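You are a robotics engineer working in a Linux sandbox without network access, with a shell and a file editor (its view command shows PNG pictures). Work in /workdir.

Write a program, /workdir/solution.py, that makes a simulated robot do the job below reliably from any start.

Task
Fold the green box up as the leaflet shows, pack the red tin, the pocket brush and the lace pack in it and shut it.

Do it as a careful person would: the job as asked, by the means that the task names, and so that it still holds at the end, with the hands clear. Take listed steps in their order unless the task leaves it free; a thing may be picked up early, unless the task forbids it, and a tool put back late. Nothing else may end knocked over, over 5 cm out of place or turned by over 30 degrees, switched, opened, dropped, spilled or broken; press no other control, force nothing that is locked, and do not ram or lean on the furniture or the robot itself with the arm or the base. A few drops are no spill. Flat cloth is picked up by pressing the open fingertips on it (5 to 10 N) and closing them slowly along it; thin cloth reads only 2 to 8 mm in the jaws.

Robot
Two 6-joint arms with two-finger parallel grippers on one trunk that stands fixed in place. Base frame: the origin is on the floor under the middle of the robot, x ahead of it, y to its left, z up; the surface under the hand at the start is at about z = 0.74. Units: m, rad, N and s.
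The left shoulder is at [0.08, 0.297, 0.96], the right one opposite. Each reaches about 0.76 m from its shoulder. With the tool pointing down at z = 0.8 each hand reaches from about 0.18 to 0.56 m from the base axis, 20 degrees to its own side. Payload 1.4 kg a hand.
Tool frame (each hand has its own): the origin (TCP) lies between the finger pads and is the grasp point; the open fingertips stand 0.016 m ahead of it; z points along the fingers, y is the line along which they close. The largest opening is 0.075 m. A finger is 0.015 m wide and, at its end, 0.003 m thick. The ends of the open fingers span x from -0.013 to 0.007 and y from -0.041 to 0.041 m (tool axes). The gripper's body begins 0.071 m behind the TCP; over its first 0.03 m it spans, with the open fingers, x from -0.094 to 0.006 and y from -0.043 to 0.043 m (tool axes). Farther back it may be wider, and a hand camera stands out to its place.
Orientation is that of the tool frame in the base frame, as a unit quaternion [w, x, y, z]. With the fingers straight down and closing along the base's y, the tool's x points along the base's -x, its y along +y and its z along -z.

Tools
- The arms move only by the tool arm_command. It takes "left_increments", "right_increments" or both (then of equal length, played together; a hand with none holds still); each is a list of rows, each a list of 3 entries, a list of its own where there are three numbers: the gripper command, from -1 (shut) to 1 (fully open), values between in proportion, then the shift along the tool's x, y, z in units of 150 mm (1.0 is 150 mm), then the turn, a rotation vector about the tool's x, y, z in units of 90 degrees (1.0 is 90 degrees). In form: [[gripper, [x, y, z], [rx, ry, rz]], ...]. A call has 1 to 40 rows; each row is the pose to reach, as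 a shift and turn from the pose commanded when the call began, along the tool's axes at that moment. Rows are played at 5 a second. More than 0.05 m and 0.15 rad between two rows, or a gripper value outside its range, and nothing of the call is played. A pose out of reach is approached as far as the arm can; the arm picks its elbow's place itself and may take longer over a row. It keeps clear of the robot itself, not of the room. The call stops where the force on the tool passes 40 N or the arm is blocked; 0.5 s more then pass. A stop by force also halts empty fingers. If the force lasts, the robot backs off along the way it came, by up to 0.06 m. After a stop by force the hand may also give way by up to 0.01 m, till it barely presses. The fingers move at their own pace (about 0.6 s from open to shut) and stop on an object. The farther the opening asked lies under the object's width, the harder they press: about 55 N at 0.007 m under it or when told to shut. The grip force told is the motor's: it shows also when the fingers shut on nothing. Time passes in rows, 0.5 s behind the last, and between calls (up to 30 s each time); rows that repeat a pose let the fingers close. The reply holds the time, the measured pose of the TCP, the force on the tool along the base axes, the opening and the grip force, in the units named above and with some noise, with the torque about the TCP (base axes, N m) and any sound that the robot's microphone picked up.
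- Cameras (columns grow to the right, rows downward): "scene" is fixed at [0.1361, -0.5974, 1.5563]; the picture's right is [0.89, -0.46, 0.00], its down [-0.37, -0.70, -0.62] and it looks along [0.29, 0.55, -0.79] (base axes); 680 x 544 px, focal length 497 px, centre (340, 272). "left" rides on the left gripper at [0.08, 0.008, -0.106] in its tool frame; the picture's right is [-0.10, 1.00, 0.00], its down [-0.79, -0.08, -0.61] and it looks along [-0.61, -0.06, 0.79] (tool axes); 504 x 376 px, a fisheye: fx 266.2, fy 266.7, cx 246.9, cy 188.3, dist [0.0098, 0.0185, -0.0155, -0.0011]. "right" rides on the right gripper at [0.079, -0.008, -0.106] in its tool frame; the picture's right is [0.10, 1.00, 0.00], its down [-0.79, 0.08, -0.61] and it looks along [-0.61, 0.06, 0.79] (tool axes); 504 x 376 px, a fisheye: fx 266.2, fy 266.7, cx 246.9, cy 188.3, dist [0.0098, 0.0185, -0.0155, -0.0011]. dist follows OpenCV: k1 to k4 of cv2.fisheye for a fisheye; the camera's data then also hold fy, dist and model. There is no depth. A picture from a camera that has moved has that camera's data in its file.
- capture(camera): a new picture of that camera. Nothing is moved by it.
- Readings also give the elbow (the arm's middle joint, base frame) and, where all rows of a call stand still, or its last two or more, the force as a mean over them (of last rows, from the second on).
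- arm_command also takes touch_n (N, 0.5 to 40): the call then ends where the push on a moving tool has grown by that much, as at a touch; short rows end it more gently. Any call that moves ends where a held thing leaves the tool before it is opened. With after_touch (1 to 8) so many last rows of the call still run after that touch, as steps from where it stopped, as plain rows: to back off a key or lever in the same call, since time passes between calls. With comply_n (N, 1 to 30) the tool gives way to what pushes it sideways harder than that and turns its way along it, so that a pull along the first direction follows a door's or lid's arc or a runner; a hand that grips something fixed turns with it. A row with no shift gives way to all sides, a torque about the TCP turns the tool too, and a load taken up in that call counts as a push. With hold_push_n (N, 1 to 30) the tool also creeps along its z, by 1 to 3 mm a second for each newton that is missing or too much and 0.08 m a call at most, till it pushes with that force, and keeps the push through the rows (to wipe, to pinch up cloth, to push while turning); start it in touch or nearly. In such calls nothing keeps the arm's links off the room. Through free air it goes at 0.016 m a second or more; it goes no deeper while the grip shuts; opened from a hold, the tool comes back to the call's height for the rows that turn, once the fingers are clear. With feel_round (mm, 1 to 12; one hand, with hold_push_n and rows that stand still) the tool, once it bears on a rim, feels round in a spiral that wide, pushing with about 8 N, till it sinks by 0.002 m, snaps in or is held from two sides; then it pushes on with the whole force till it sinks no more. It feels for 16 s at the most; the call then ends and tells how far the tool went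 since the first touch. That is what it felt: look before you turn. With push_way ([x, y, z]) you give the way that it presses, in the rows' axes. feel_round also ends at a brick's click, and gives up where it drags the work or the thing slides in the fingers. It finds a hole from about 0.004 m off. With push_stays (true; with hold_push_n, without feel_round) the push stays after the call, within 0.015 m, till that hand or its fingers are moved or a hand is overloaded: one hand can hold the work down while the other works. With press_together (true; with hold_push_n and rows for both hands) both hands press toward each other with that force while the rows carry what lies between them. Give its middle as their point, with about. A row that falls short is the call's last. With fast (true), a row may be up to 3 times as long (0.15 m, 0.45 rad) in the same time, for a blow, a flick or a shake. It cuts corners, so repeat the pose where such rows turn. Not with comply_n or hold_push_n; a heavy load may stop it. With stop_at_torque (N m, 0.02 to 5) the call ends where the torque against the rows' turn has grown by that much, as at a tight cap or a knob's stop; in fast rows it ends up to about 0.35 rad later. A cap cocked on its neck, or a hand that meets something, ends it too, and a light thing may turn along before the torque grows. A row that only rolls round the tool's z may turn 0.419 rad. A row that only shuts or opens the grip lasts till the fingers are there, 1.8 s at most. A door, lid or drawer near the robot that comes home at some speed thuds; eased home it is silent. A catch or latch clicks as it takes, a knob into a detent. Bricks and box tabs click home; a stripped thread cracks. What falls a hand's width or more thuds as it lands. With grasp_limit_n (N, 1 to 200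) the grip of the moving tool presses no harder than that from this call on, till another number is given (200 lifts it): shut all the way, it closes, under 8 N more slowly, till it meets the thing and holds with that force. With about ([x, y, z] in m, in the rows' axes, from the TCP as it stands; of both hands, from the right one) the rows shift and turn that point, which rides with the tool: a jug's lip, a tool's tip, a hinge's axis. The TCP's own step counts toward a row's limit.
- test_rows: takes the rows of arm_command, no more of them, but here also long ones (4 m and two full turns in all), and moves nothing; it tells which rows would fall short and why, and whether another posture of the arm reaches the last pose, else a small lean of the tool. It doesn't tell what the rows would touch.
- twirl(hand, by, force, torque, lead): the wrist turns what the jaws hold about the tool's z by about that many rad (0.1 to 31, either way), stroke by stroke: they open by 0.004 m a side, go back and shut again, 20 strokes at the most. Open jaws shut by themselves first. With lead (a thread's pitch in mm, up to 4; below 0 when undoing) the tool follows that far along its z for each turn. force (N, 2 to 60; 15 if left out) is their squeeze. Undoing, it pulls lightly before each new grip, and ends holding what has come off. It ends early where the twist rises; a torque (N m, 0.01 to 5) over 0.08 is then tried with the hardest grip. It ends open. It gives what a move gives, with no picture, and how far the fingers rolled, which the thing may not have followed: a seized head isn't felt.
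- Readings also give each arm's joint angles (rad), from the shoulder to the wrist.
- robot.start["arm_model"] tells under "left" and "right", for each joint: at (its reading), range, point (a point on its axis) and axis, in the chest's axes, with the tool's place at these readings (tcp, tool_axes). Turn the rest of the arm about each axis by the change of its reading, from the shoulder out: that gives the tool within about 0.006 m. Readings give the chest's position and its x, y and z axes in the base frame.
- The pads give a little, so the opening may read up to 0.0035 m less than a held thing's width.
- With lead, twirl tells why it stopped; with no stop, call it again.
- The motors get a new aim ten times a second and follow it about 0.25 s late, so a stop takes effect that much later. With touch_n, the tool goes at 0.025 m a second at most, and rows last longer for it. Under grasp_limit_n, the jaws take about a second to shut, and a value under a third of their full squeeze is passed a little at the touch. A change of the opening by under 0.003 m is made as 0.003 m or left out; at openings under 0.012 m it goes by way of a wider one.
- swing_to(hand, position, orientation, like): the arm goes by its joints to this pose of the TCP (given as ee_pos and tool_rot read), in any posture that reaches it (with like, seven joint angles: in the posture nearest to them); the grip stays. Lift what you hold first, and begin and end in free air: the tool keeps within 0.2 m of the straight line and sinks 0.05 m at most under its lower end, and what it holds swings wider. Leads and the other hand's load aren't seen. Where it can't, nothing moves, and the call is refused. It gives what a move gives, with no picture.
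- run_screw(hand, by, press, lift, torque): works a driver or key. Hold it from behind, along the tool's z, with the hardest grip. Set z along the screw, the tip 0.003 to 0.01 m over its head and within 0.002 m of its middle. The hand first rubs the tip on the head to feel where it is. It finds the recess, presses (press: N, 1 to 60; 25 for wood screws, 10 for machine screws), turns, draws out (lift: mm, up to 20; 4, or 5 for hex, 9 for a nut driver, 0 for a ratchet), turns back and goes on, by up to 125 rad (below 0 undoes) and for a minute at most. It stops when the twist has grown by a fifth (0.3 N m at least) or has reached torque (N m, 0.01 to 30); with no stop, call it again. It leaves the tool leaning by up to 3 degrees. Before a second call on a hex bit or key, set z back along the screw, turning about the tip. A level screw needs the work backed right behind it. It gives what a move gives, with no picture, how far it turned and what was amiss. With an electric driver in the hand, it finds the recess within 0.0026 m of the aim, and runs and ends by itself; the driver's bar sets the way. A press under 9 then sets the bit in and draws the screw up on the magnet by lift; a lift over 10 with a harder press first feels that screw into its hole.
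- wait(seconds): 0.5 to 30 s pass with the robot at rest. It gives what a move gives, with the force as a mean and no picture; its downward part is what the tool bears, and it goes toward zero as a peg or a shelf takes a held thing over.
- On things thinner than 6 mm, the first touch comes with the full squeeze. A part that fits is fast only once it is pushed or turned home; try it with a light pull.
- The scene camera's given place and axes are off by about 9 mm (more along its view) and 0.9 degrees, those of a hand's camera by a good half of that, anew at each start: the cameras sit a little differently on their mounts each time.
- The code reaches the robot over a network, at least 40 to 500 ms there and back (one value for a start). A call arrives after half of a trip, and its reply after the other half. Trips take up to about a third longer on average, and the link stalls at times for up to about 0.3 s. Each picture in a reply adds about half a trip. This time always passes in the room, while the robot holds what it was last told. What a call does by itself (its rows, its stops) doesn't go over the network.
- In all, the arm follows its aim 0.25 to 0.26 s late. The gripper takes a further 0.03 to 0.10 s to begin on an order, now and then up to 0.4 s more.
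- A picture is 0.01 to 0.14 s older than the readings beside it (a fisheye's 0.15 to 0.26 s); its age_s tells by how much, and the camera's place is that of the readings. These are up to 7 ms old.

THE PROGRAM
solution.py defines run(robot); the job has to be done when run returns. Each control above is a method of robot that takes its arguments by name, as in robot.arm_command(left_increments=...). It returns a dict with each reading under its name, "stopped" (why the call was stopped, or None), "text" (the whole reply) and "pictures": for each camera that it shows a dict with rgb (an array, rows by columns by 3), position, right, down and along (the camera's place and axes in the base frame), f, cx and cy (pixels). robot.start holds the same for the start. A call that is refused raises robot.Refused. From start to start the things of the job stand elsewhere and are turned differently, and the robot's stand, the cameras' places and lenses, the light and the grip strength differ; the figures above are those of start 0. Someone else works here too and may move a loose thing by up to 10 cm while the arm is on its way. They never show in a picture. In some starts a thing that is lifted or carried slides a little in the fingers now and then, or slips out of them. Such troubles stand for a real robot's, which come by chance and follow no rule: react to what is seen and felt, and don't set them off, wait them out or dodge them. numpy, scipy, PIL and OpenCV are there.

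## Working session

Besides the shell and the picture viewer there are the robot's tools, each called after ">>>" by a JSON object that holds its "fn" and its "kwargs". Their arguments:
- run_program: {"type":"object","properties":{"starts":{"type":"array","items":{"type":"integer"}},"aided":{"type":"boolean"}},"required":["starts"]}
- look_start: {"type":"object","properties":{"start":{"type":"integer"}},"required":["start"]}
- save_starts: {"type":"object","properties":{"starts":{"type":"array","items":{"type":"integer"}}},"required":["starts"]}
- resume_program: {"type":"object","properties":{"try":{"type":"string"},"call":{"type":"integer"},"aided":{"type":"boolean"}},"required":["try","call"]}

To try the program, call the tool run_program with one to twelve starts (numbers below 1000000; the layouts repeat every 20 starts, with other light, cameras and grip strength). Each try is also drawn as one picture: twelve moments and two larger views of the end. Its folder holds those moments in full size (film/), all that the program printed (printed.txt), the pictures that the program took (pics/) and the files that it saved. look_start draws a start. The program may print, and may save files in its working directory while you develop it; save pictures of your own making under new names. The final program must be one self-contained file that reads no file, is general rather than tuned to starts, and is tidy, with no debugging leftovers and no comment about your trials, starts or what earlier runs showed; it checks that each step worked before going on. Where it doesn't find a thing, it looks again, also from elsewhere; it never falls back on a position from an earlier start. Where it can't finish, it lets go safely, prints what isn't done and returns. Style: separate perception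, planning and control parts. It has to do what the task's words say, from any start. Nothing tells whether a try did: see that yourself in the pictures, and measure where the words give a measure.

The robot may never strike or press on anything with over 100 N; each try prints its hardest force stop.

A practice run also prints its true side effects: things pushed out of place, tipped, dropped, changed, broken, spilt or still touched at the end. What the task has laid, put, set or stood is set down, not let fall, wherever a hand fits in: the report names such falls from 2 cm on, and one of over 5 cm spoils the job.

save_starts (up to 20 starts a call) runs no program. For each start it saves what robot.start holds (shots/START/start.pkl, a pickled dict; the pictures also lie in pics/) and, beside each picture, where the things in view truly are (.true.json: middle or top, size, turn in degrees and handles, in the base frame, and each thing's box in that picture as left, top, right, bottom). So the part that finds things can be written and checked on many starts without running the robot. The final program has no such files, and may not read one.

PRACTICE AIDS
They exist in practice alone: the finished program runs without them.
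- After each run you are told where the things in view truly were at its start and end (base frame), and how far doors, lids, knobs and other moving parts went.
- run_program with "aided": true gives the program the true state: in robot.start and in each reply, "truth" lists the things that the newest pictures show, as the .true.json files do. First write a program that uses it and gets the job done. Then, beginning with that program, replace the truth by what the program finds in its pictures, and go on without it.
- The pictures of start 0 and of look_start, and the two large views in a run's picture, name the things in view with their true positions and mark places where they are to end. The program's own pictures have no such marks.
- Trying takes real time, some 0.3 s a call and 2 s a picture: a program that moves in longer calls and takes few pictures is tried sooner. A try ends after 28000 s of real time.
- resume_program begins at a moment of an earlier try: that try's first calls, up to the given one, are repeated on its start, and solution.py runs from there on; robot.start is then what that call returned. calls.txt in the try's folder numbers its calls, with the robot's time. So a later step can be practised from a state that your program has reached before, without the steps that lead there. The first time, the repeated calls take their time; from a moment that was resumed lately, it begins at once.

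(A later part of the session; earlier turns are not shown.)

```bash
cd /workdir && cat src/c_box.py src/f_folds.py
```

```text
# =============================================================================
# Box model: panels on hinges, in mm on the flat blank. The roll-over front wall
# lies towards -y, the lid towards +y; side +1 is at +x and side -1 at -x.
# =============================================================================

TABLE_Z = 0.74
CARD = 3 * MM
BOARD, BOARD_LABEL = np.array([120, 280, 8]) * MM, 25 * MM
LEAFLET, LEAFLET_LEAN = np.array([410, 315]) * MM, 30.0
GOODS = {"red tin": np.array([54, 54, 18]) * MM, "pocket brush": np.array([85, 28, 21]) * MM,
         "lace pack": np.array([80, 36, 17]) * MM}


def mirrored(outline, x=1, y=1):
    return [(a * x, b * y) for a, b in outline][::x * y]


def symmetric(half):
    return half + mirrored(half, x=-1)


class Panel:
    def __init__(self, name, parent, pivot, axis, outline):
        self.name, self.parent = name, parent
        self.pivot, self.axis = np.array([*pivot, 0.0]) * MM, np.array([*axis, 0.0])
        self.outline = np.array(outline, float) * MM
        edges = np.roll(self.outline, -1, 0) - self.outline
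        self.normals = np.column_stack([edges[:, 1], -edges[:, 0]]) / np.linalg.norm(edges, axis=1)[:, None]
        self.offsets = np.sum(self.normals * self.outline, 1)
        self.length = self.reach().max() / MM

    def reach(self):
        """How far each corner lies out from the hinge."""
        return (self.outline - self.pivot[:2]) @ cross(UP, self.axis)[:2]

    def beyond(self, xy):
        """How far points lie outside the outline (negative inside)."""
        return (self.normals @ xy.T - self.offsets[:, None]).max(0)


def make_panels():
    side = [(91.5, -78.2), (149.4, -78.2), (149.4, 78.2), (91.5, 78.2)]
    ear = [(95, 78.2), (147.5, 78.2), (147.5, 117.5), (137.3, 137.7), (95, 137.7)]
    wing = [(87.1, 144.9), (99.7, 148.9), (112.5, 159.6), (125.3, 177.6), (136.6, 199.9), (136.6, 266), (87.1, 285.3)]
    panels = [Panel("base", None, (0, 0), (1, 0), symmetric([(91.5, -81.5), (91.5, 81.5)])),
              Panel("front", "base", (0, -81.5), (-1, 0), symmetric([(91, -139.5), (91, -81.5)])),
              Panel("rim", "front", (0, -139.5), (-1, 0), symmetric([(88.3, -146.3), (88.3, -139.5)])),
              Panel("inner", "rim", (0, -146.3), (-1, 0), symmetric([(85.8, -202.4), (88.3, -146.3)])),
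              Panel("back", "base", (0, 81.5), (1, 0), symmetric([(91, 81.5), (91, 139.5)])),
              Panel("lid", "back", (0, 139.5), (1, 0), symmetric([(87.1, 139.5), (87.1, 292.7)])),
              Panel("flap", "lid", (0, 292.7), (1, 0), symmetric([(82, 292.7), (70.3, 342.4)]))]
    for s in (1, -1):
        panels += [Panel(("side", s), "base", (91.5 * s, 0), (0, -s), mirrored(side, s)),
                   Panel(("front ear", s), ("side", s), (0, -78.2), (-1, 0), mirrored(ear, s, -1)),
                   Panel(("back ear", s), ("side", s), (0, 78.2), (1, 0), mirrored(ear, s)),
                   Panel(("wing", s), "lid", (87.1 * s, 0), (0, -s), mirrored(wing, s))]
    return {panel.name: panel for panel in panels}


PANELS = make_panels()
HINGES = [name for name in PANELS if name != "base"]


def title(name):
    return name if isinstance(name, str) else name[0]


def hinges_above(name):
    return [] if name == "base" else [name] + hinges_above(PANELS[name].parent)


def family(name):
    """A panel and all that hang on it."""
    return [other for other in HINGES if name in hinges_above(other)]


def edge_samples(panel, step=0.006):
    """Points along a panel's outline and the outward direction at each."""
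    points, outward = [], []
    for a, b, normal in zip(panel.outline, np.roll(panel.outline, -1, 0), panel.normals):
        count = max(1, round(np.linalg.norm(b - a) / step))
        points += [[*(a + (b - a) * (k + 0.5) / count), 0.0] for k in range(count)]
        outward += [[*normal, 0.0]] * count
    points = np.array(points)
    on_tab = (points[:, 1] < -202 * MM) & (abs(abs(points[:, 0]) - 50.5 * MM) < 15.5 * MM)
    points[on_tab, 1] -= 2.6 * MM
    return points, np.array(outward)


def cut_edges(panel):
    """Which points of a panel's outline lie on no crease."""
    creases = [each for each in PANELS.values() if each.parent and panel.name in (each.name, each.parent)]
    return np.all([abs((EDGES[panel.name][0] - each.pivot) @ cross(UP, each.axis)) > 0.5 * MM for each in creases], 0)


EDGES = {name: edge_samples(panel) for name, panel in PANELS.items()}
CUT = {name: cut_edges(panel) for name, panel in PANELS.items()}


class Box:
    """Where the box stands (origin on the table under its middle) and its fold angles in degrees."""

    def __init__(self, pose, angles=None):
        self.pose = pose
        self.angles = {name: 0.0 for name in HINGES} | (angles or {})

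    def folded(self, angles):
        return Box(self.pose, self.angles | angles)

    def frames(self):
        frames = {"base": self.pose @ Pose((0, 0, CARD / 2))}
        for name in HINGES:
            panel = PANELS[name]
            frames[name] = frames[panel.parent] @ Pose.hinge(panel.pivot, panel.axis * math.radians(self.angles[name]))
        return frames

    def at(self, x, y, z):
        return self.pose(np.array([x, y, z]) * MM)

    def on(self, name, x, y, z=0.0):
        return self.frames()[name](np.array([x, y, z]) * MM)

    def crease(self, name, along=0.0):
        """A hinge's frame, `along` mm from its middle: x runs out over the unfolded panel, z off its parent."""
        panel = PANELS[name]
        out, corners = cross(UP, panel.axis), panel.outline[np.argsort(panel.reach())[:2]]
        origin = panel.pivot + panel.axis * (np.r_[corners.mean(0), 0] @ panel.axis - along * MM)
        return self.frames()[panel.parent] @ Pose(origin, axes_zx(UP, out))

    def way(self, x, y, z):
        return self.pose.R @ unit([x, y, z])


def cast(frames, origin, rays):
    """Distance along each ray to the nearest of some panels, and how far the face that it meets looks up."""
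    nearest, upness = np.full(len(rays), np.inf), np.zeros(len(rays))
    for name, frame in frames.items():
        o, d = (origin - frame.p) @ frame.R, rays @ frame.R
        t = -o[2] / np.where(abs(d[:, 2]) < 1e-9, 1e-9, d[:, 2])
        hit = (t > 0) & (t < nearest) & (PANELS[name].beyond(o[:2] + d[:, :2] * t[:, None]) < 0.3 * MM)
        nearest[hit], upness[hit] = t[hit], frame.R[2, 2] * np.sign(o[2])
    return nearest, upness


# =============================================================================
# Planning: the strokes that fold a crease
# =============================================================================

KEEP = 0.57  # the share of a held fold that the card keeps
HOOKED = 82  # the front wall stands this steeply only while the inner wall hooks over the ears
GOODS_SQUEEZE = 9.0


def polar(radius, degrees):
    return radius * np.array([math.cos(math.radians(degrees)), math.sin(math.radians(degrees))])


def spaced(first, last, step):
    return np.linspace(first, last, max(1, math.ceil(abs(last - first) / step)) + 1)


class Stance:
    """How a hand stands at a crease: spun about its fingers, and tilted along the crease.

    Points are (x, z) in mm in the crease's frame; `lean` turns the hand the way the crease folds.
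    """

    def __init__(self, crease, spin, tilt):
        self.crease = crease
        self.R = turn((1, 0, 0), tilt) @ axes_zy(-UP, (1, 0, 0)) @ turn(UP, spin)
        self.outer = round(self.R[0, 1])
        slope = self.R[2, 0] if abs(tilt) < 60 else 0
        self.corner = TIP[0] if abs(slope) < 0.05 else TIP_CORNERS[int(slope < 0)]

    def way(self, point, lean, gap, finger=0, opening=None, force=(0, 0)):
        """Puts the outer (1) or inner (-1) fingertip, or the middle between them (0), on a point."""
        at = (self.corner, self.outer * finger * gap / 2, 16)
        way = place(self.crease.R @ turn((0, -1, 0), lean) @ self.R, self.crease([point[0] * MM, 0, point[1] * MM]),
                    gap if opening is None else opening, at)
        return way.pushing(self.crease.R @ [force[0], 0, force[1]], at)


def pry(stance, length, angle, top):
    """Lifts a panel off the table: one fingertip presses it by the crease, the other grips its edge."""
    foot, gap = 5.0, length - 5.0

    def held(lean, opening, press):
        point = polar(foot + lean / 12, lean) + polar(1.5, lean + 90)
        return stance.way(point, lean - 3, gap, -1, opening, (0, -press))

    def spread(height, inner=0.0, outer=0.0):
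        way = stance.way((foot - 2, height), -2.7, gap + 8, -1, force=(0, -inner))
        return way.pushing(-UP * outer, (stance.corner, stance.outer * (gap + 8) / 2, 16))

    eased = 0.55 * top + 8
    gripping = held(0, 0, 20).pushing(-UP * 3, (stance.corner, stance.outer * gap / 2, 16))
    return [Stroke([spread(30 + length * math.sin(math.radians(angle))), spread(10)], 10),
            Stroke([spread(1.5), spread(1.5, 20, 3)], 5),
            Stroke([gripping] * 3, 10, hold=0.5, grasp_limit_n=7), Stroke([held(2, 0, 21)] * 3, 10, hold=0.5, grasp_limit_n=16),
            Stroke([held(lean, 0, 21) for lean in spaced(2, top, 10)], 6, hold=2.0 if top > 45 else 7.0),
            Stroke([held(eased, 0, 18)], 10),
            Stroke([held(eased, gap + 12, 6), held(eased, gap + 12, 0).backed(25)], 10, grasp_limit_n=200)]


def swing(stance, radius, angle, top, press, hold):
    """Turns a clamped panel about its crease, holds it there, eases it back and lets go."""
    def held(at, gap=0, force=0):
        return stance.way(polar(radius, at), at - 90, gap).pushing(-UP * force)

    rest = max(KEEP * top + 3, min(angle, 80))
    return [Stroke([held(at, 0, press) for at in spaced(angle, top, 12)], 11, hold=hold),
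            Stroke([held(at) for at in spaced(top, rest, 12)] + [held(rest, gap) for gap in (12, 20, 28)], 12)]


def raise_and_swing(stance, length, angle, top):
    """Shuts the jaws on a half-raised panel while lifting with its edge, then swings it on to `top`."""
    depth = min(length * math.sin(math.radians(angle)) - 3, 24)

    def closing(at, slack=0.0, force=0.0):
        gap = depth / math.tan(math.radians(at)) + 3 / math.sin(math.radians(at))
        tip = polar(length, at) + [1.5 + slack, -depth]
        return stance.way(tip, 0, min(gap + 2 * slack, 75), 1, force=(0, -force))

    around = closing(angle, 6)
    gaps = spaced(depth / math.tan(math.radians(angle)), 0, 3.5)
    strokes = [Stroke([around.backed(depth + 15), around], 10),
               Stroke([closing(math.degrees(math.atan2(depth, gap)), 0, 3) for gap in gaps], 6),
               *swing(stance, length - depth, 90, top, 4, 7.0)]
    return strokes + [Stroke([strokes[-1].ways[-1].backed(depth + 15)], 15)]


def fold_over(stance, length, angle, top, steepest):
    """One fingertip stands on the parent panel while the other closes on a standing panel and presses it far over."""
    foot = min(57, 66 - length * math.cos(math.radians(angle)))
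    stand, flat = np.array([-foot, 2.8]), steepest + 90

    def way(at, slack=0.0, press=1.0):
        late = max(at - flat, 0) / (top - flat)
        if late:
            span = polar(polar(1, flat) @ stand, at) + polar(1.5, at - 90) - stand
            lean, gap = math.degrees(math.atan2(span[1], span[0])), np.linalg.norm(span)
        else:
            lean = np.interp(at, (angle, 105), (4, steepest))
            gap = min((polar(length, at) - stand) @ polar(1, lean) + 1.5 + slack, 75)
        held = stance.way(stand, lean, gap, -1, gap - late * press, press * np.array([-4 * late, -20 + 10 * late]))
        return held.pushing(-UP * 18 * late * press, (stance.corner, stance.outer * gap / 2, 16))

    around, free = way(angle, 12, 0), way(angle, 75, 0)
    return [Stroke([around.backed(length + 12), around.backed(8)], 10), Stroke([around, way(angle, 12)], 5),
            Stroke([way(at) for at in np.r_[spaced(angle, flat, 10), spaced(flat, top, 9)[1:]]], 5, hold=8.0),
            Stroke([way(at, 2, 0.7) for at in spaced(top, 100, 15)[1:]] + [free, free.backed(length + 12)], 10)]


def press_over(stance, length, angle, top):
    """Presses on the edge of a standing panel and walks it over and down."""
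    def on_edge(at, force, above=0.0):
        tip = polar(length, at) + [1.5, 1.5 * abs(math.cos(math.radians(at))) + above]
        return stance.way(tip, 0, 0, force=(-0.25 * force if at < 115 else 0, -force))

    rest = KEEP * top
    return [Stroke([on_edge(angle, 0, 25), on_edge(angle, 0, 5)], 10),
            Stroke([on_edge(angle, 0), on_edge(angle + 2, 5)], 4),
            Stroke([on_edge(at, np.interp(at, (110, 150), (5, 8))) for at in spaced(angle, top, 12)[1:]], 6, hold=9.0,
                   firm=10, settle=1.2),
            Stroke([on_edge(at, 0) for at in spaced(top, rest + 15, 10)] + [on_edge(rest + 15, 0, 25)], 8)]


def ear_radius(stance):
    """How far from its crease an ear is held, so that the slanted edge of the finger stays clear of the side wall."""
    slant = stance.R @ [-1, 0, -1]
    return max(36.0, 21.5 - 22 * slant[2] / abs(slant[1]))


def roll_ear(stance, angle, top):
    """Clamps an upright ear from above and rolls it about its crease."""
    around = stance.way(polar(ear_radius(stance), angle), angle - 90, 30)
    strokes = [Stroke([around.backed(40), around], 10), *swing(stance, ear_radius(stance), angle, top, 2, 6.0)]
    return strokes + [Stroke([strokes[-1].ways[-1].backed(40)], 15)]


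def carry(stance, angle, lean, shift):
    """Clamps a standing wall and slides the whole box by a rigid shift."""
    opening = 28 + 24 * abs(math.cos(math.radians(angle - lean)))
    around, held = stance.way(polar(46, angle) - polar(12, 90 + lean), lean, opening), stance.way(polar(34, 90 + lean), lean, 0)
    count = math.ceil(max(np.linalg.norm((shift @ held.pose).minus(held.pose) * [1, 1, 1, 0, 0, 0.3]) / 0.03, 1))
    ways = [Way((held.pose.towards(shift @ held.pose, share)).shifted(UP * MM), 0.0) for share in np.arange(count + 1) / count]
    free = around.moved(shift)
    return [Stroke([around.backed(40), around], 10), Stroke([held] * 2, 4), Stroke(ways, 12), Stroke([free] * 2, 4),
            Stroke([free.backed(40)], 12)]


def on_inner(stance, up, over, down, inset, lean, slack):
    """Puts the inner fingertip on the inner wall, `inset` mm from its edge, the outer one `slack` mm off the front wall."""
    top, slope, across = polar(PANELS["front"].length, up), up + over + down, polar(1, lean)
    edge = top + polar(PANELS["rim"].length, up + over) + polar(PANELS["inner"].length, slope)
    slope = max(slope, 105 + lean)
    inset = min(inset, edge[1] - 2.5) if slope < 90 else inset
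    tip = edge - polar(inset, slope) + polar(3, slope - 90) + polar(2.1, lean - 45)
    gap = (top + polar(1.5, up - 90) - tip) @ across + slack
    return stance.way(tip, lean, float(np.clip(min(gap, (tip[1] - 8) / max(-across[1], 0.01)), 0, 75)), -1)


def through(make, stance, *stages):
    """Waypoints made from rows of values, and from those between the rows."""
    columns = np.array(stages, float).T
    return [make(stance, *(np.interp(at, range(len(stages)), column) for column in columns))
            for at in spaced(0, len(stages) - 1, 0.34)]


def raise_front(stance, pried):
    """Raises the front wall by the inner wall's edge, then anew from close by the rim, so that the rim's crease gives."""
    rising = through(on_inner, stance, (0, 0, pried, 18, -30, -75), (35, 6, pried + 8, 18, -30, -75),
                     (65, 8, pried + 12, 18, -30, -75), (88, 8, 33, 17, -30, -75))
    outward = stance.crease.R[:, 0] * MM
    again = through(on_inner, stance, (32, 0, 20, 50, -30, 10), (60, 2, 22, 50, -30, 15), (90, 5, 25, 50, -25, 20))
    before, off, anew = (Way(way.pose.shifted(outward * 12), way.opening) for way in (rising[0], rising[3], again[0]))
    return [Stroke([before.raised(35), before]), Stroke(rising, 8, hold=3.0, firm=8), Stroke(rising[-3:3:-2] + [off, anew]),
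            Stroke(again, 8, firm=8),
            Stroke(through(on_inner, stance, (90, 15, 36, 50, -22, 18), (90, 50, 40, 50, -12, 14), (90, 84, 35, 48, -5, 8)), 4,
                   firm=15, settle=1.5)]


def push_front(stance, angle):
    """The outer finger stands up a front wall that has sprung back, the inner one reaching over it."""
    def behind(up, off=0.0):
        return stance.way(polar(PANELS["front"].length, up) - polar(11, max(up, 60)) + polar(2 + off, up - 90), -30, 70, 1)

    return [Stroke([behind(angle, 12).backed(35), behind(angle, 12)]),
            Stroke([behind(up) for up in spaced(angle, 90, 10)], 6, firm=6),
            Stroke([stance.way((1.5, 48), lean, gap, 1) for lean, gap in ((-25, 52), (-12, 44), (-4, 42))], 5, firm=6)]


def click_tabs(stance):
    """Squeezes the tabs over the base to their slots, then leans the hand so that its inner finger draws them in."""
    def pinch(gap):
        return stance.way((0, 18), 2, gap, 1, gap if gap > 10 else 0)

    def lever(lean, squeeze, press=16):
        gap = (9.8 + 40 * math.sin(math.radians(lean))) / math.cos(math.radians(lean))
        held = stance.way(np.array([1.5, PANELS["front"].length]) + polar(40, lean - 90), lean, gap, 1, 0, (0, -press))
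        held.wrench[3:] += stance.crease.R @ [0, -44 * MM * squeeze, 0]
        return held

    free = stance.way((-6, 22), 0, 75)
    return [Stroke([pinch(gap) for gap in (19, 15, 9.8, 9.8, 9.8, 9.8)], 5, grasp_limit_n=30),
            Stroke([lever(0, 0), lever(0, 20), lever(3, 30), lever(5, 30), lever(7, 30)], 5, until_click=True),
            Stroke([lever(lean, 45) for lean in (8, 10, 12, 13)], 5, until_click=True, grasp_limit_n=45),
            Stroke([lever(5, 20, 8), stance.way((-3.4, 19), 0, 25)] + [free] * 3 + [free.backed(70)], 12, grasp_limit_n=200)]


def roll_over(stance, front, inner):
    """Raises the front wall, rolls the inner wall down behind the ears and clicks its tabs home."""
    rolling = through(on_inner, stance, (90, 86, 34, 36, -2, 3), (90, 90, 42, 18, 0, 0), (90, 90, 50, 14, 2, 0),
                      (90, 90, 62, 14, 2, 0), (90, 88, 74, 14, 2, 0))
    if front >= HOOKED:
        before = on_inner(stance, 90, 90, 42, 18, 0, 8)
        rising, rolling = [Stroke([before.raised(50), before])], rolling[4:]
    else:
        rising = raise_front(stance, min(inner, 25)) if front < 25 else push_front(stance, front)
    return [*rising, Stroke(rolling, 5, firm=10, within=18), *click_tabs(stance)]


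def lid_point(back, lid, along, off):
    """A point so many mm along the lid and off its outside, in the frame of the back wall's crease."""
    return polar(PANELS["back"].length, back) + polar(along, back + lid) + polar(off, back + lid - 90)


def flap_point(back, lid, flap, along, off):
    slope = back + lid + flap
    return lid_point(back, lid, PANELS["lid"].length, 0) + polar(along, slope) + polar(off, slope - 90)


def lift_lid(box, along, spin, tilt, top):
    """Starts the back wall's crease: the clamped flap lifts the lid off the table, pulling it straight."""
    back, lid, flap = (box.angles[name] for name in ("back", "lid", "flap"))

    def held(at, gap=0, pull=0):
        folds = {"back": at, "lid": lid + pull * 3}
        stance = Stance(box.folded(folds).crease("flap", along), spin, tilt)
        return stance.way(polar(26, flap), flap - 90, gap, force=(pull, 0)).folding(folds)

    rest = KEEP * top - 9
    return [Stroke([held(back, 28).backed(40), held(back, 28)], 10), Stroke([held(back)] * 2),
            Stroke([held(at, 0, min(at - back, 16) / 8) for at in spaced(back, top, 8)], 12, hold=5.0),
            Stroke([held(at) for at in spaced(top, rest, 8)] + [held(rest, 32)] * 2 + [held(rest, 32).backed(45)], 14)]


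def on_lid(stance, folds, lean, gap, off=0.0, force=0.0):
    """Puts the rear fingertip on the outside of the lid, or its flank under the lid's edge while that is low."""
    edge, slope = lid_point(folds["back"], folds["lid"], PANELS["lid"].length, 0), folds["back"] + folds["lid"]
    slope = max(slope, 106 + lean)
    blunt = 3 * max(1 - gap / 6, 0) * max(math.sin(math.radians(lean - slope + 270)), 0)
    tip = edge - polar(min(48, edge[1] - 18), slope) + polar(3 + blunt + off, slope - 90) + polar(2.1, lean - 135)
    return stance.way(tip, lean, gap, 1, force=polar(force, slope + 105)).folding(folds)


def raise_back(stance, back, lid, top):
    """Stands the back wall up by pushing on the lid, holds it there and lets it spring back."""
    def way(wall, bend=0.0, off=0.0, force=0.0):
        return on_lid(stance, {"back": wall, "lid": lid + bend}, -50, 0, off, force)

    rest = KEEP * top - 7
    return [Stroke([way(back, 0, 14).backed(50), way(back, 0, 14)], 10),
            Stroke([way(wall, min(wall - back, 12), 0, 2) for wall in spaced(back, top, 9)], 9, hold=7.0, firm=5),
            Stroke([way(wall) for wall in spaced(top, rest, 10)] + [way(rest, 0, 18), way(rest, 0, 18).backed(60)], 14)]


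def shut(stance, back, lid, flap):
    """Pushes the lid over with the rear fingertip; the front one folds the flap in behind the rim."""
    def way(wall, cover, lean, gap, off=0.0, force=0.0, tuck=flap):
        return on_lid(stance, {"back": wall, "lid": cover, "flap": tuck}, lean, gap, off, force)

    def tucking(cover, tuck, force):
        reach = lid_point(90, cover, 105, 3) - flap_point(90, cover, tuck, 33, 3)
        lean, gap = math.degrees(math.atan2(reach[1], reach[0])), np.linalg.norm(reach) - 3
        push = polar(force, cover + 255)
        return way(90, cover, lean, gap, 0, 1, tuck).pushing(stance.crease.R @ [push[0], 0, push[1]],
                                                             (stance.corner, -stance.outer * gap / 2, 16))

    bent = min(lid + (90 - back) / 3, 50)
    before, flush = way(back, lid, -50, 0, 15), way(90, 90, 0, 51, tuck=90)
    rising = [way(wall, np.interp(wall, (back, 90), (lid, bent)), -50, 0, 0, 1.5) for wall in spaced(back, 90, 8)]
    over = [way(90, cover, -48, 0, 0, 2) for cover in spaced(bent, 55, 8)[1:]]
    reaching = [way(90, 55, -42, 72, 0, 2), way(90, 58, -22, 72, 0, 2), tucking(60, flap, 0)]
    retreat = [*reaching[::-1], way(90, 50, -50, 0, 4), *rising[::-1], before]
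    return [Stroke([before.backed(50), before], 10), Stroke(rising + over, 8, firm=5), Stroke(reaching, 6, firm=5),
            Stroke([tucking(61, tuck, 5) for tuck in spaced(flap, 114, 11)[1:]], 5, firm=7, retreat=retreat, settle=1.5),
            Stroke([tucking(cover, 114, 5) for cover in spaced(61, 76, 4)[1:]], 5, firm=7, within=7,
                   retreat=[tucking(61, 114, 5)] + retreat),
            Stroke([way(90, 79, 14, 54, 0, 2, 95), way(90, 84, 0, 54, 0, 3, 92)], 5),
            Stroke([flush.pushing(-UP * force) for force in (4, 12)], 5, hold=1.5),
            Stroke([flush, flush.raised(60), flush.raised(140)], 10)]


def pin(R, point, force, drag, hold):
    """Presses the fingertips on a point of the card, and takes them off again."""
    down = place(R, point, 0)
    approach = [down.raised(12).backed(55), down.raised(8)]
    return [Stroke(approach, 15),
            Stroke([down, down.pushing(-UP * force), down.pushing(drag - UP * force)], 6, hold, within=28),
            Stroke([down] + approach[::-1], 15)]


def grip_on(item, R):
    """The tool pose whose pads lie over the middle of an item, the fingertips just clear of what it rests on."""
    pad, half = np.array([-3, 0, 8]) * MM, item.half[1]
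    lowest = min((R @ (np.array([x * MM, y, TIP_AHEAD]) - pad))[2] for x in TIP_CORNERS for y in (-half, half))
    return Pose(item.pose.p + UP * (2.5 * MM - item.half[2] - lowest) - R @ pad, R)


def pick(item, R):
    around = Way(grip_on(item, R), min(2 * item.half[1] + 26 * MM, MAX_GAP))
    held = Way(around.pose, 2 * item.half[1]).pushing(-UP * 1.2)
    return [Stroke([around.backed(20).raised(30), around.backed(20), around, around.pushing(-UP * 1.2)], 8),
            Stroke([held] * 7, carrying=True, grasp_limit_n=GOODS_SQUEEZE),
            Stroke([held.raised(20), held.backed(20).raised(30)], carrying=True)]


def put(pose, width):
    held, free = Way(pose, width), Way(pose, width + 10 * MM)
    return [Stroke([held.backed(40).raised(45), held.backed(20).raised(10), held.raised(8)], carrying=True),
            Stroke([held, held.pushing(-UP * 2)], 4, carrying=True), Stroke([free] * 4, grasp_limit_n=200),
            Stroke([free.backed(20), free.backed(40).raised(45)], 10)]


def rake(item, way, distance, tilt, spin):
    """Draws an item some way nearer with the fingertips hooked behind it."""
    R = axes_zx(-UP - way * math.tan(math.radians(tilt)), way) @ turn(UP, spin)
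    corner, hook = (TIP_CORNERS[1], 0, 16) if spin == 0 else TIP, 8 * MM
    behind = abs(way @ item.pose.R[:, :2]) @ item.half[:2] + hook * math.tan(math.radians(tilt + (spin != 0) * 12))
    first, last = (place(R, item.pose.p + way * (along - behind) + UP * (item.half[2] - hook), 0, corner)
                   for along in (-8 * MM, distance))
    return [Stroke([first.raised(25).backed(15), first.raised(14), first], 8), Stroke([last], 6),
            Stroke([last.raised(14), last.raised(25).backed(15)], 8)]
```

```bash
cd /workdir && cat dev/end.py; cat dev/mk.sh; cat dev/lg.sh; ls dev; ls runs | tail -20; ls runs/07[45]*start40
```

```text
"""for each run: the last picture with all goods in the open box, and the last two hand pictures"""
import sys,glob,cv2,os,numpy as np
rows=[]
for r in sys.argv[1:]:
    fs=sorted([f for f in glob.glob(r+'/pics/*.png') if 'scene' not in f],key=lambda f:int(os.path.basename(f).split('_')[0]))
    def goods(f):
        b,g,rr=cv2.imread(f)[:230,110:400].astype(float).transpose(2,0,1)
        return min(((rr>1.8*g)&(rr>50)).sum(),((b>1.5*rr)&(b>1.25*g)&(b>35)).sum())
    best=[f for f in fs[-16:] if goods(f)>250] or fs[-6:-5]
    ims=[cv2.resize(cv2.imread(f)[:300,32:472],(330,225),interpolation=cv2.INTER_AREA) for f in (max(best[-3:],key=goods),fs[-2],fs[-1])]
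    cv2.putText(ims[0],r.split('start')[1],(4,24),0,.8,(0,255,255),2); rows.append(np.hstack(ims))
if len(rows)%2: rows.append(rows[0]*0)
cv2.imwrite('/tmp/m.png',np.vstack([np.hstack(rows[i:i+2]) for i in range(0,len(rows),2)]))
#!/bin/sh
cd /workdir; cat src/*.py dev/harness.py dev/$1.py > solution.py; python3 -m py_compile solution.py
#!/bin/sh
# compact log
for r in "$@"; do echo "== $r"; grep -v "left the tool" $r/log.txt | sed -E 's/ t[0-9]+ / /; s/ r1.00//; s/ p0.00//; s/ \| v3 0\.[789][0-9]/ |/; s/ at \([0-9,-]*\)//; s/ d \[ ?-?[0-5] +-?[0-5]\] -?[01]\.[0-9]//; s/ \|$//; s/ ~[012]\b//g; s/arm_command //' | cut -c1-140 | tr '\n' ';' ; echo; done
a10.py
a11.py
a3.py
a4.py
a5.py
a6.py
a7.py
a8.py
a9.py
all.py
ap.py
ap2.py
b1.py
b2.py
b3.py
b4.py
b5.py
b6.py
b7.py
b8.py
b9.py
bias.py
c1.py
c2.py
cam.py
dry.py
e1.py
e2.py
e3.py
end.py
g1.py
g2.py
g3.py
harness.py
lay.py
lg.sh
lib.py
m2.py
maps.py
mk.sh
model.py
mont.py
p1.py
r1.py
r2.py
r3.py
r4.py
r5.py
rp.py
s1.py
s2.py
s3.py
s4.py
s5.py
s6.py
sh.py
sh2.py
sh3.py
shade.py
src_069
src_073
src_075
sub.py
t1.py
t2.py
t3.py
t4.py
tr.py
tr2.py
trall.sh
x1.py
x2.py
x3.py
x4.py
069_start27
069_start28
069_start29
069_start32
069_start35
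069_start36
069_start39
069_start51
070_start30
071_start30
072_start25
073_start25
074_start46
074_start50
075_start40
075_start41
075_start53
075_start54
075_start57
075_start58
calls.txt
film
film.png
pics
printed.txt
solution.py
```

```bash
cd /workdir && ls runs/075_start40/pics/*.png | sed 's/.*\///' | sort -n | tail -62 | tr '\n' ' '; cat dev/mont.py; cat dev/rp.py
```

```text
888_right.png 891_right.png 899_right.png 900_scene.png 903_right.png 907_left.png 912_right.png 949_right.png 950_scene.png 954_right.png 955_scene.png 958_right.png 961_right.png 965_left.png 968_left.png 974_left.png 975_scene.png 978_left.png 979_scene.png 982_left.png 985_left.png 989_right.png 993_left.png 999_left.png 1000_scene.png 1003_left.png 1004_scene.png 1007_left.png 1010_left.png 1014_right.png 1018_left.png 1024_left.png 1025_scene.png 1028_left.png 1029_scene.png 1032_left.png 1035_left.png 1039_right.png 1042_right.png 1048_right.png 1049_scene.png 1052_right.png 1053_scene.png 1056_right.png 1059_right.png 1063_left.png 1066_left.png 1072_left.png 1073_scene.png 1076_left.png 1077_scene.png 1080_left.png 1083_left.png 1087_right.png 1091_left.png 1097_left.png 1098_scene.png 1101_left.png 1102_scene.png 1105_left.png 1108_left.png 1112_right.png import sys,cv2,numpy as np
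out=sys.argv[1]; cols=int(sys.argv[2]); w=int(sys.argv[3]); fs=sys.argv[4:]
ims=[]
for f in fs:
    im=cv2.imread(f); im=cv2.resize(im,(w,int(w*0.78)),interpolation=cv2.INTER_AREA if w<im.shape[1] else cv2.INTER_CUBIC)
    cv2.putText(im,f.split('/')[-1][:-4],(4,16),0,0.5,(0,255,255),1); ims.append(im)
while len(ims)%cols: ims.append(ims[0]*0)
cv2.imwrite(out,np.vstack([np.hstack(ims[i:i+cols]) for i in range(0,len(ims),cols)]))
"""replay pictures of a clean run"""
import glob,json,pickle,re,os,sys
SRC=os.environ.get('SRC','/workdir/src')
exec(''.join(open(f).read() for f in sorted(glob.glob(SRC+'/*.py')))+open('/workdir/dev/harness.py').read())
log=print
class Fake:
    def __init__(s,k): s.start=pickle.load(open(f'/workdir/shots/{k}/start.pkl','rb'))
def truth0(k):
    T={}
    for f in glob.glob(f'/workdir/shots/{k}/pics/*.true.json'):
        d=json.load(open(f)); T|={t['name']:t for t in d.get('things',d.get('truth'))}
    return T
class Replay:
    def __init__(s,run):
        s.dir='/workdir/runs/'+run; s.k=int(run.split('start')[1]); s.J=Job(Fake(s.k)); A=s.J.arms; A.reply=dict(A.reply)
        s.first=[s.J.cameras.view(n,p) for n,p in A.robot.start['pictures'].items()]
        s.mount={v.name:v.read.inverse()@v.given for v in s.first if v.name in HANDS}
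        s.names=sorted([os.path.basename(f)[:-4] for f in glob.glob(s.dir+'/pics/*.png') if not '/000_' in f],key=lambda n:int(n.split('_')[0]))
    def put(s,h,p): r=s.J.arms.reply; r[h+'_ee_pos']=p.p; r[h+'_tool_rot']=p.quaternion()
    def pic(s,n): return json.load(open(f'{s.dir}/pics/{n}.json'))|{'rgb':cv2.imread(f'{s.dir}/pics/{n}.png')[...,::-1]}
    def view(s,n,parked=False,gap=.075):
        n=n if isinstance(n,str) else next(x for x in s.names if int(x.split('_')[0])==n)
        h=n.split('_')[1]; p=s.pic(n); A=s.J.arms
        if h in HANDS or parked:
            for e in HANDS: s.put(e,A.calibration[e].read((ASIDE if int(s.dir[14:17])<=75 else s.J.parked)[e]))
        if h in HANDS: s.put(h,View(p,h,np.ones(3)).given@s.mount[h].inverse()); A.reply[h+'_finger_gap']=gap
        return s.J.cameras.view(h,p)
def surveyed(run):
    R=Replay(run); J=R.J; sc=[i for i,n in enumerate(R.names) if 'scene' in n]
    scene=R.view(R.names[sc[0]],True); blank=search_blank([scene]) or search_blank([scene]+R.first)
    views=[R.view(n) for n in R.names[sc[0]+1:sc[1]]]; J.cameras.learn_tints(views+[scene]); R.blank=blank; R.raw=[copy.copy(v) for v in views]
    cal,box=calibrate(views,blank); J.arms.calibration=cal; J.planner.set_box(box); J.cameras.scene=Fit([scene],box,1e-5,reaches=(24,16,10,6,4,3)).views[0].pose
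    for v in views+[scene]: J.cameras.place(v)
    R.views,R.scene=views,scene; return R
def mont(ims,cols,w=480,out='/tmp/m.png'):
    ims=[cv2.resize(i,(w,int(w*.76)),interpolation=cv2.INTER_AREA) for i in ims]
    while len(ims)%cols: ims.append(ims[0]*0)
    cv2.imwrite(out,np.vstack([np.hstack(ims[i:i+cols]) for i in range(0,len(ims),cols)]))
```

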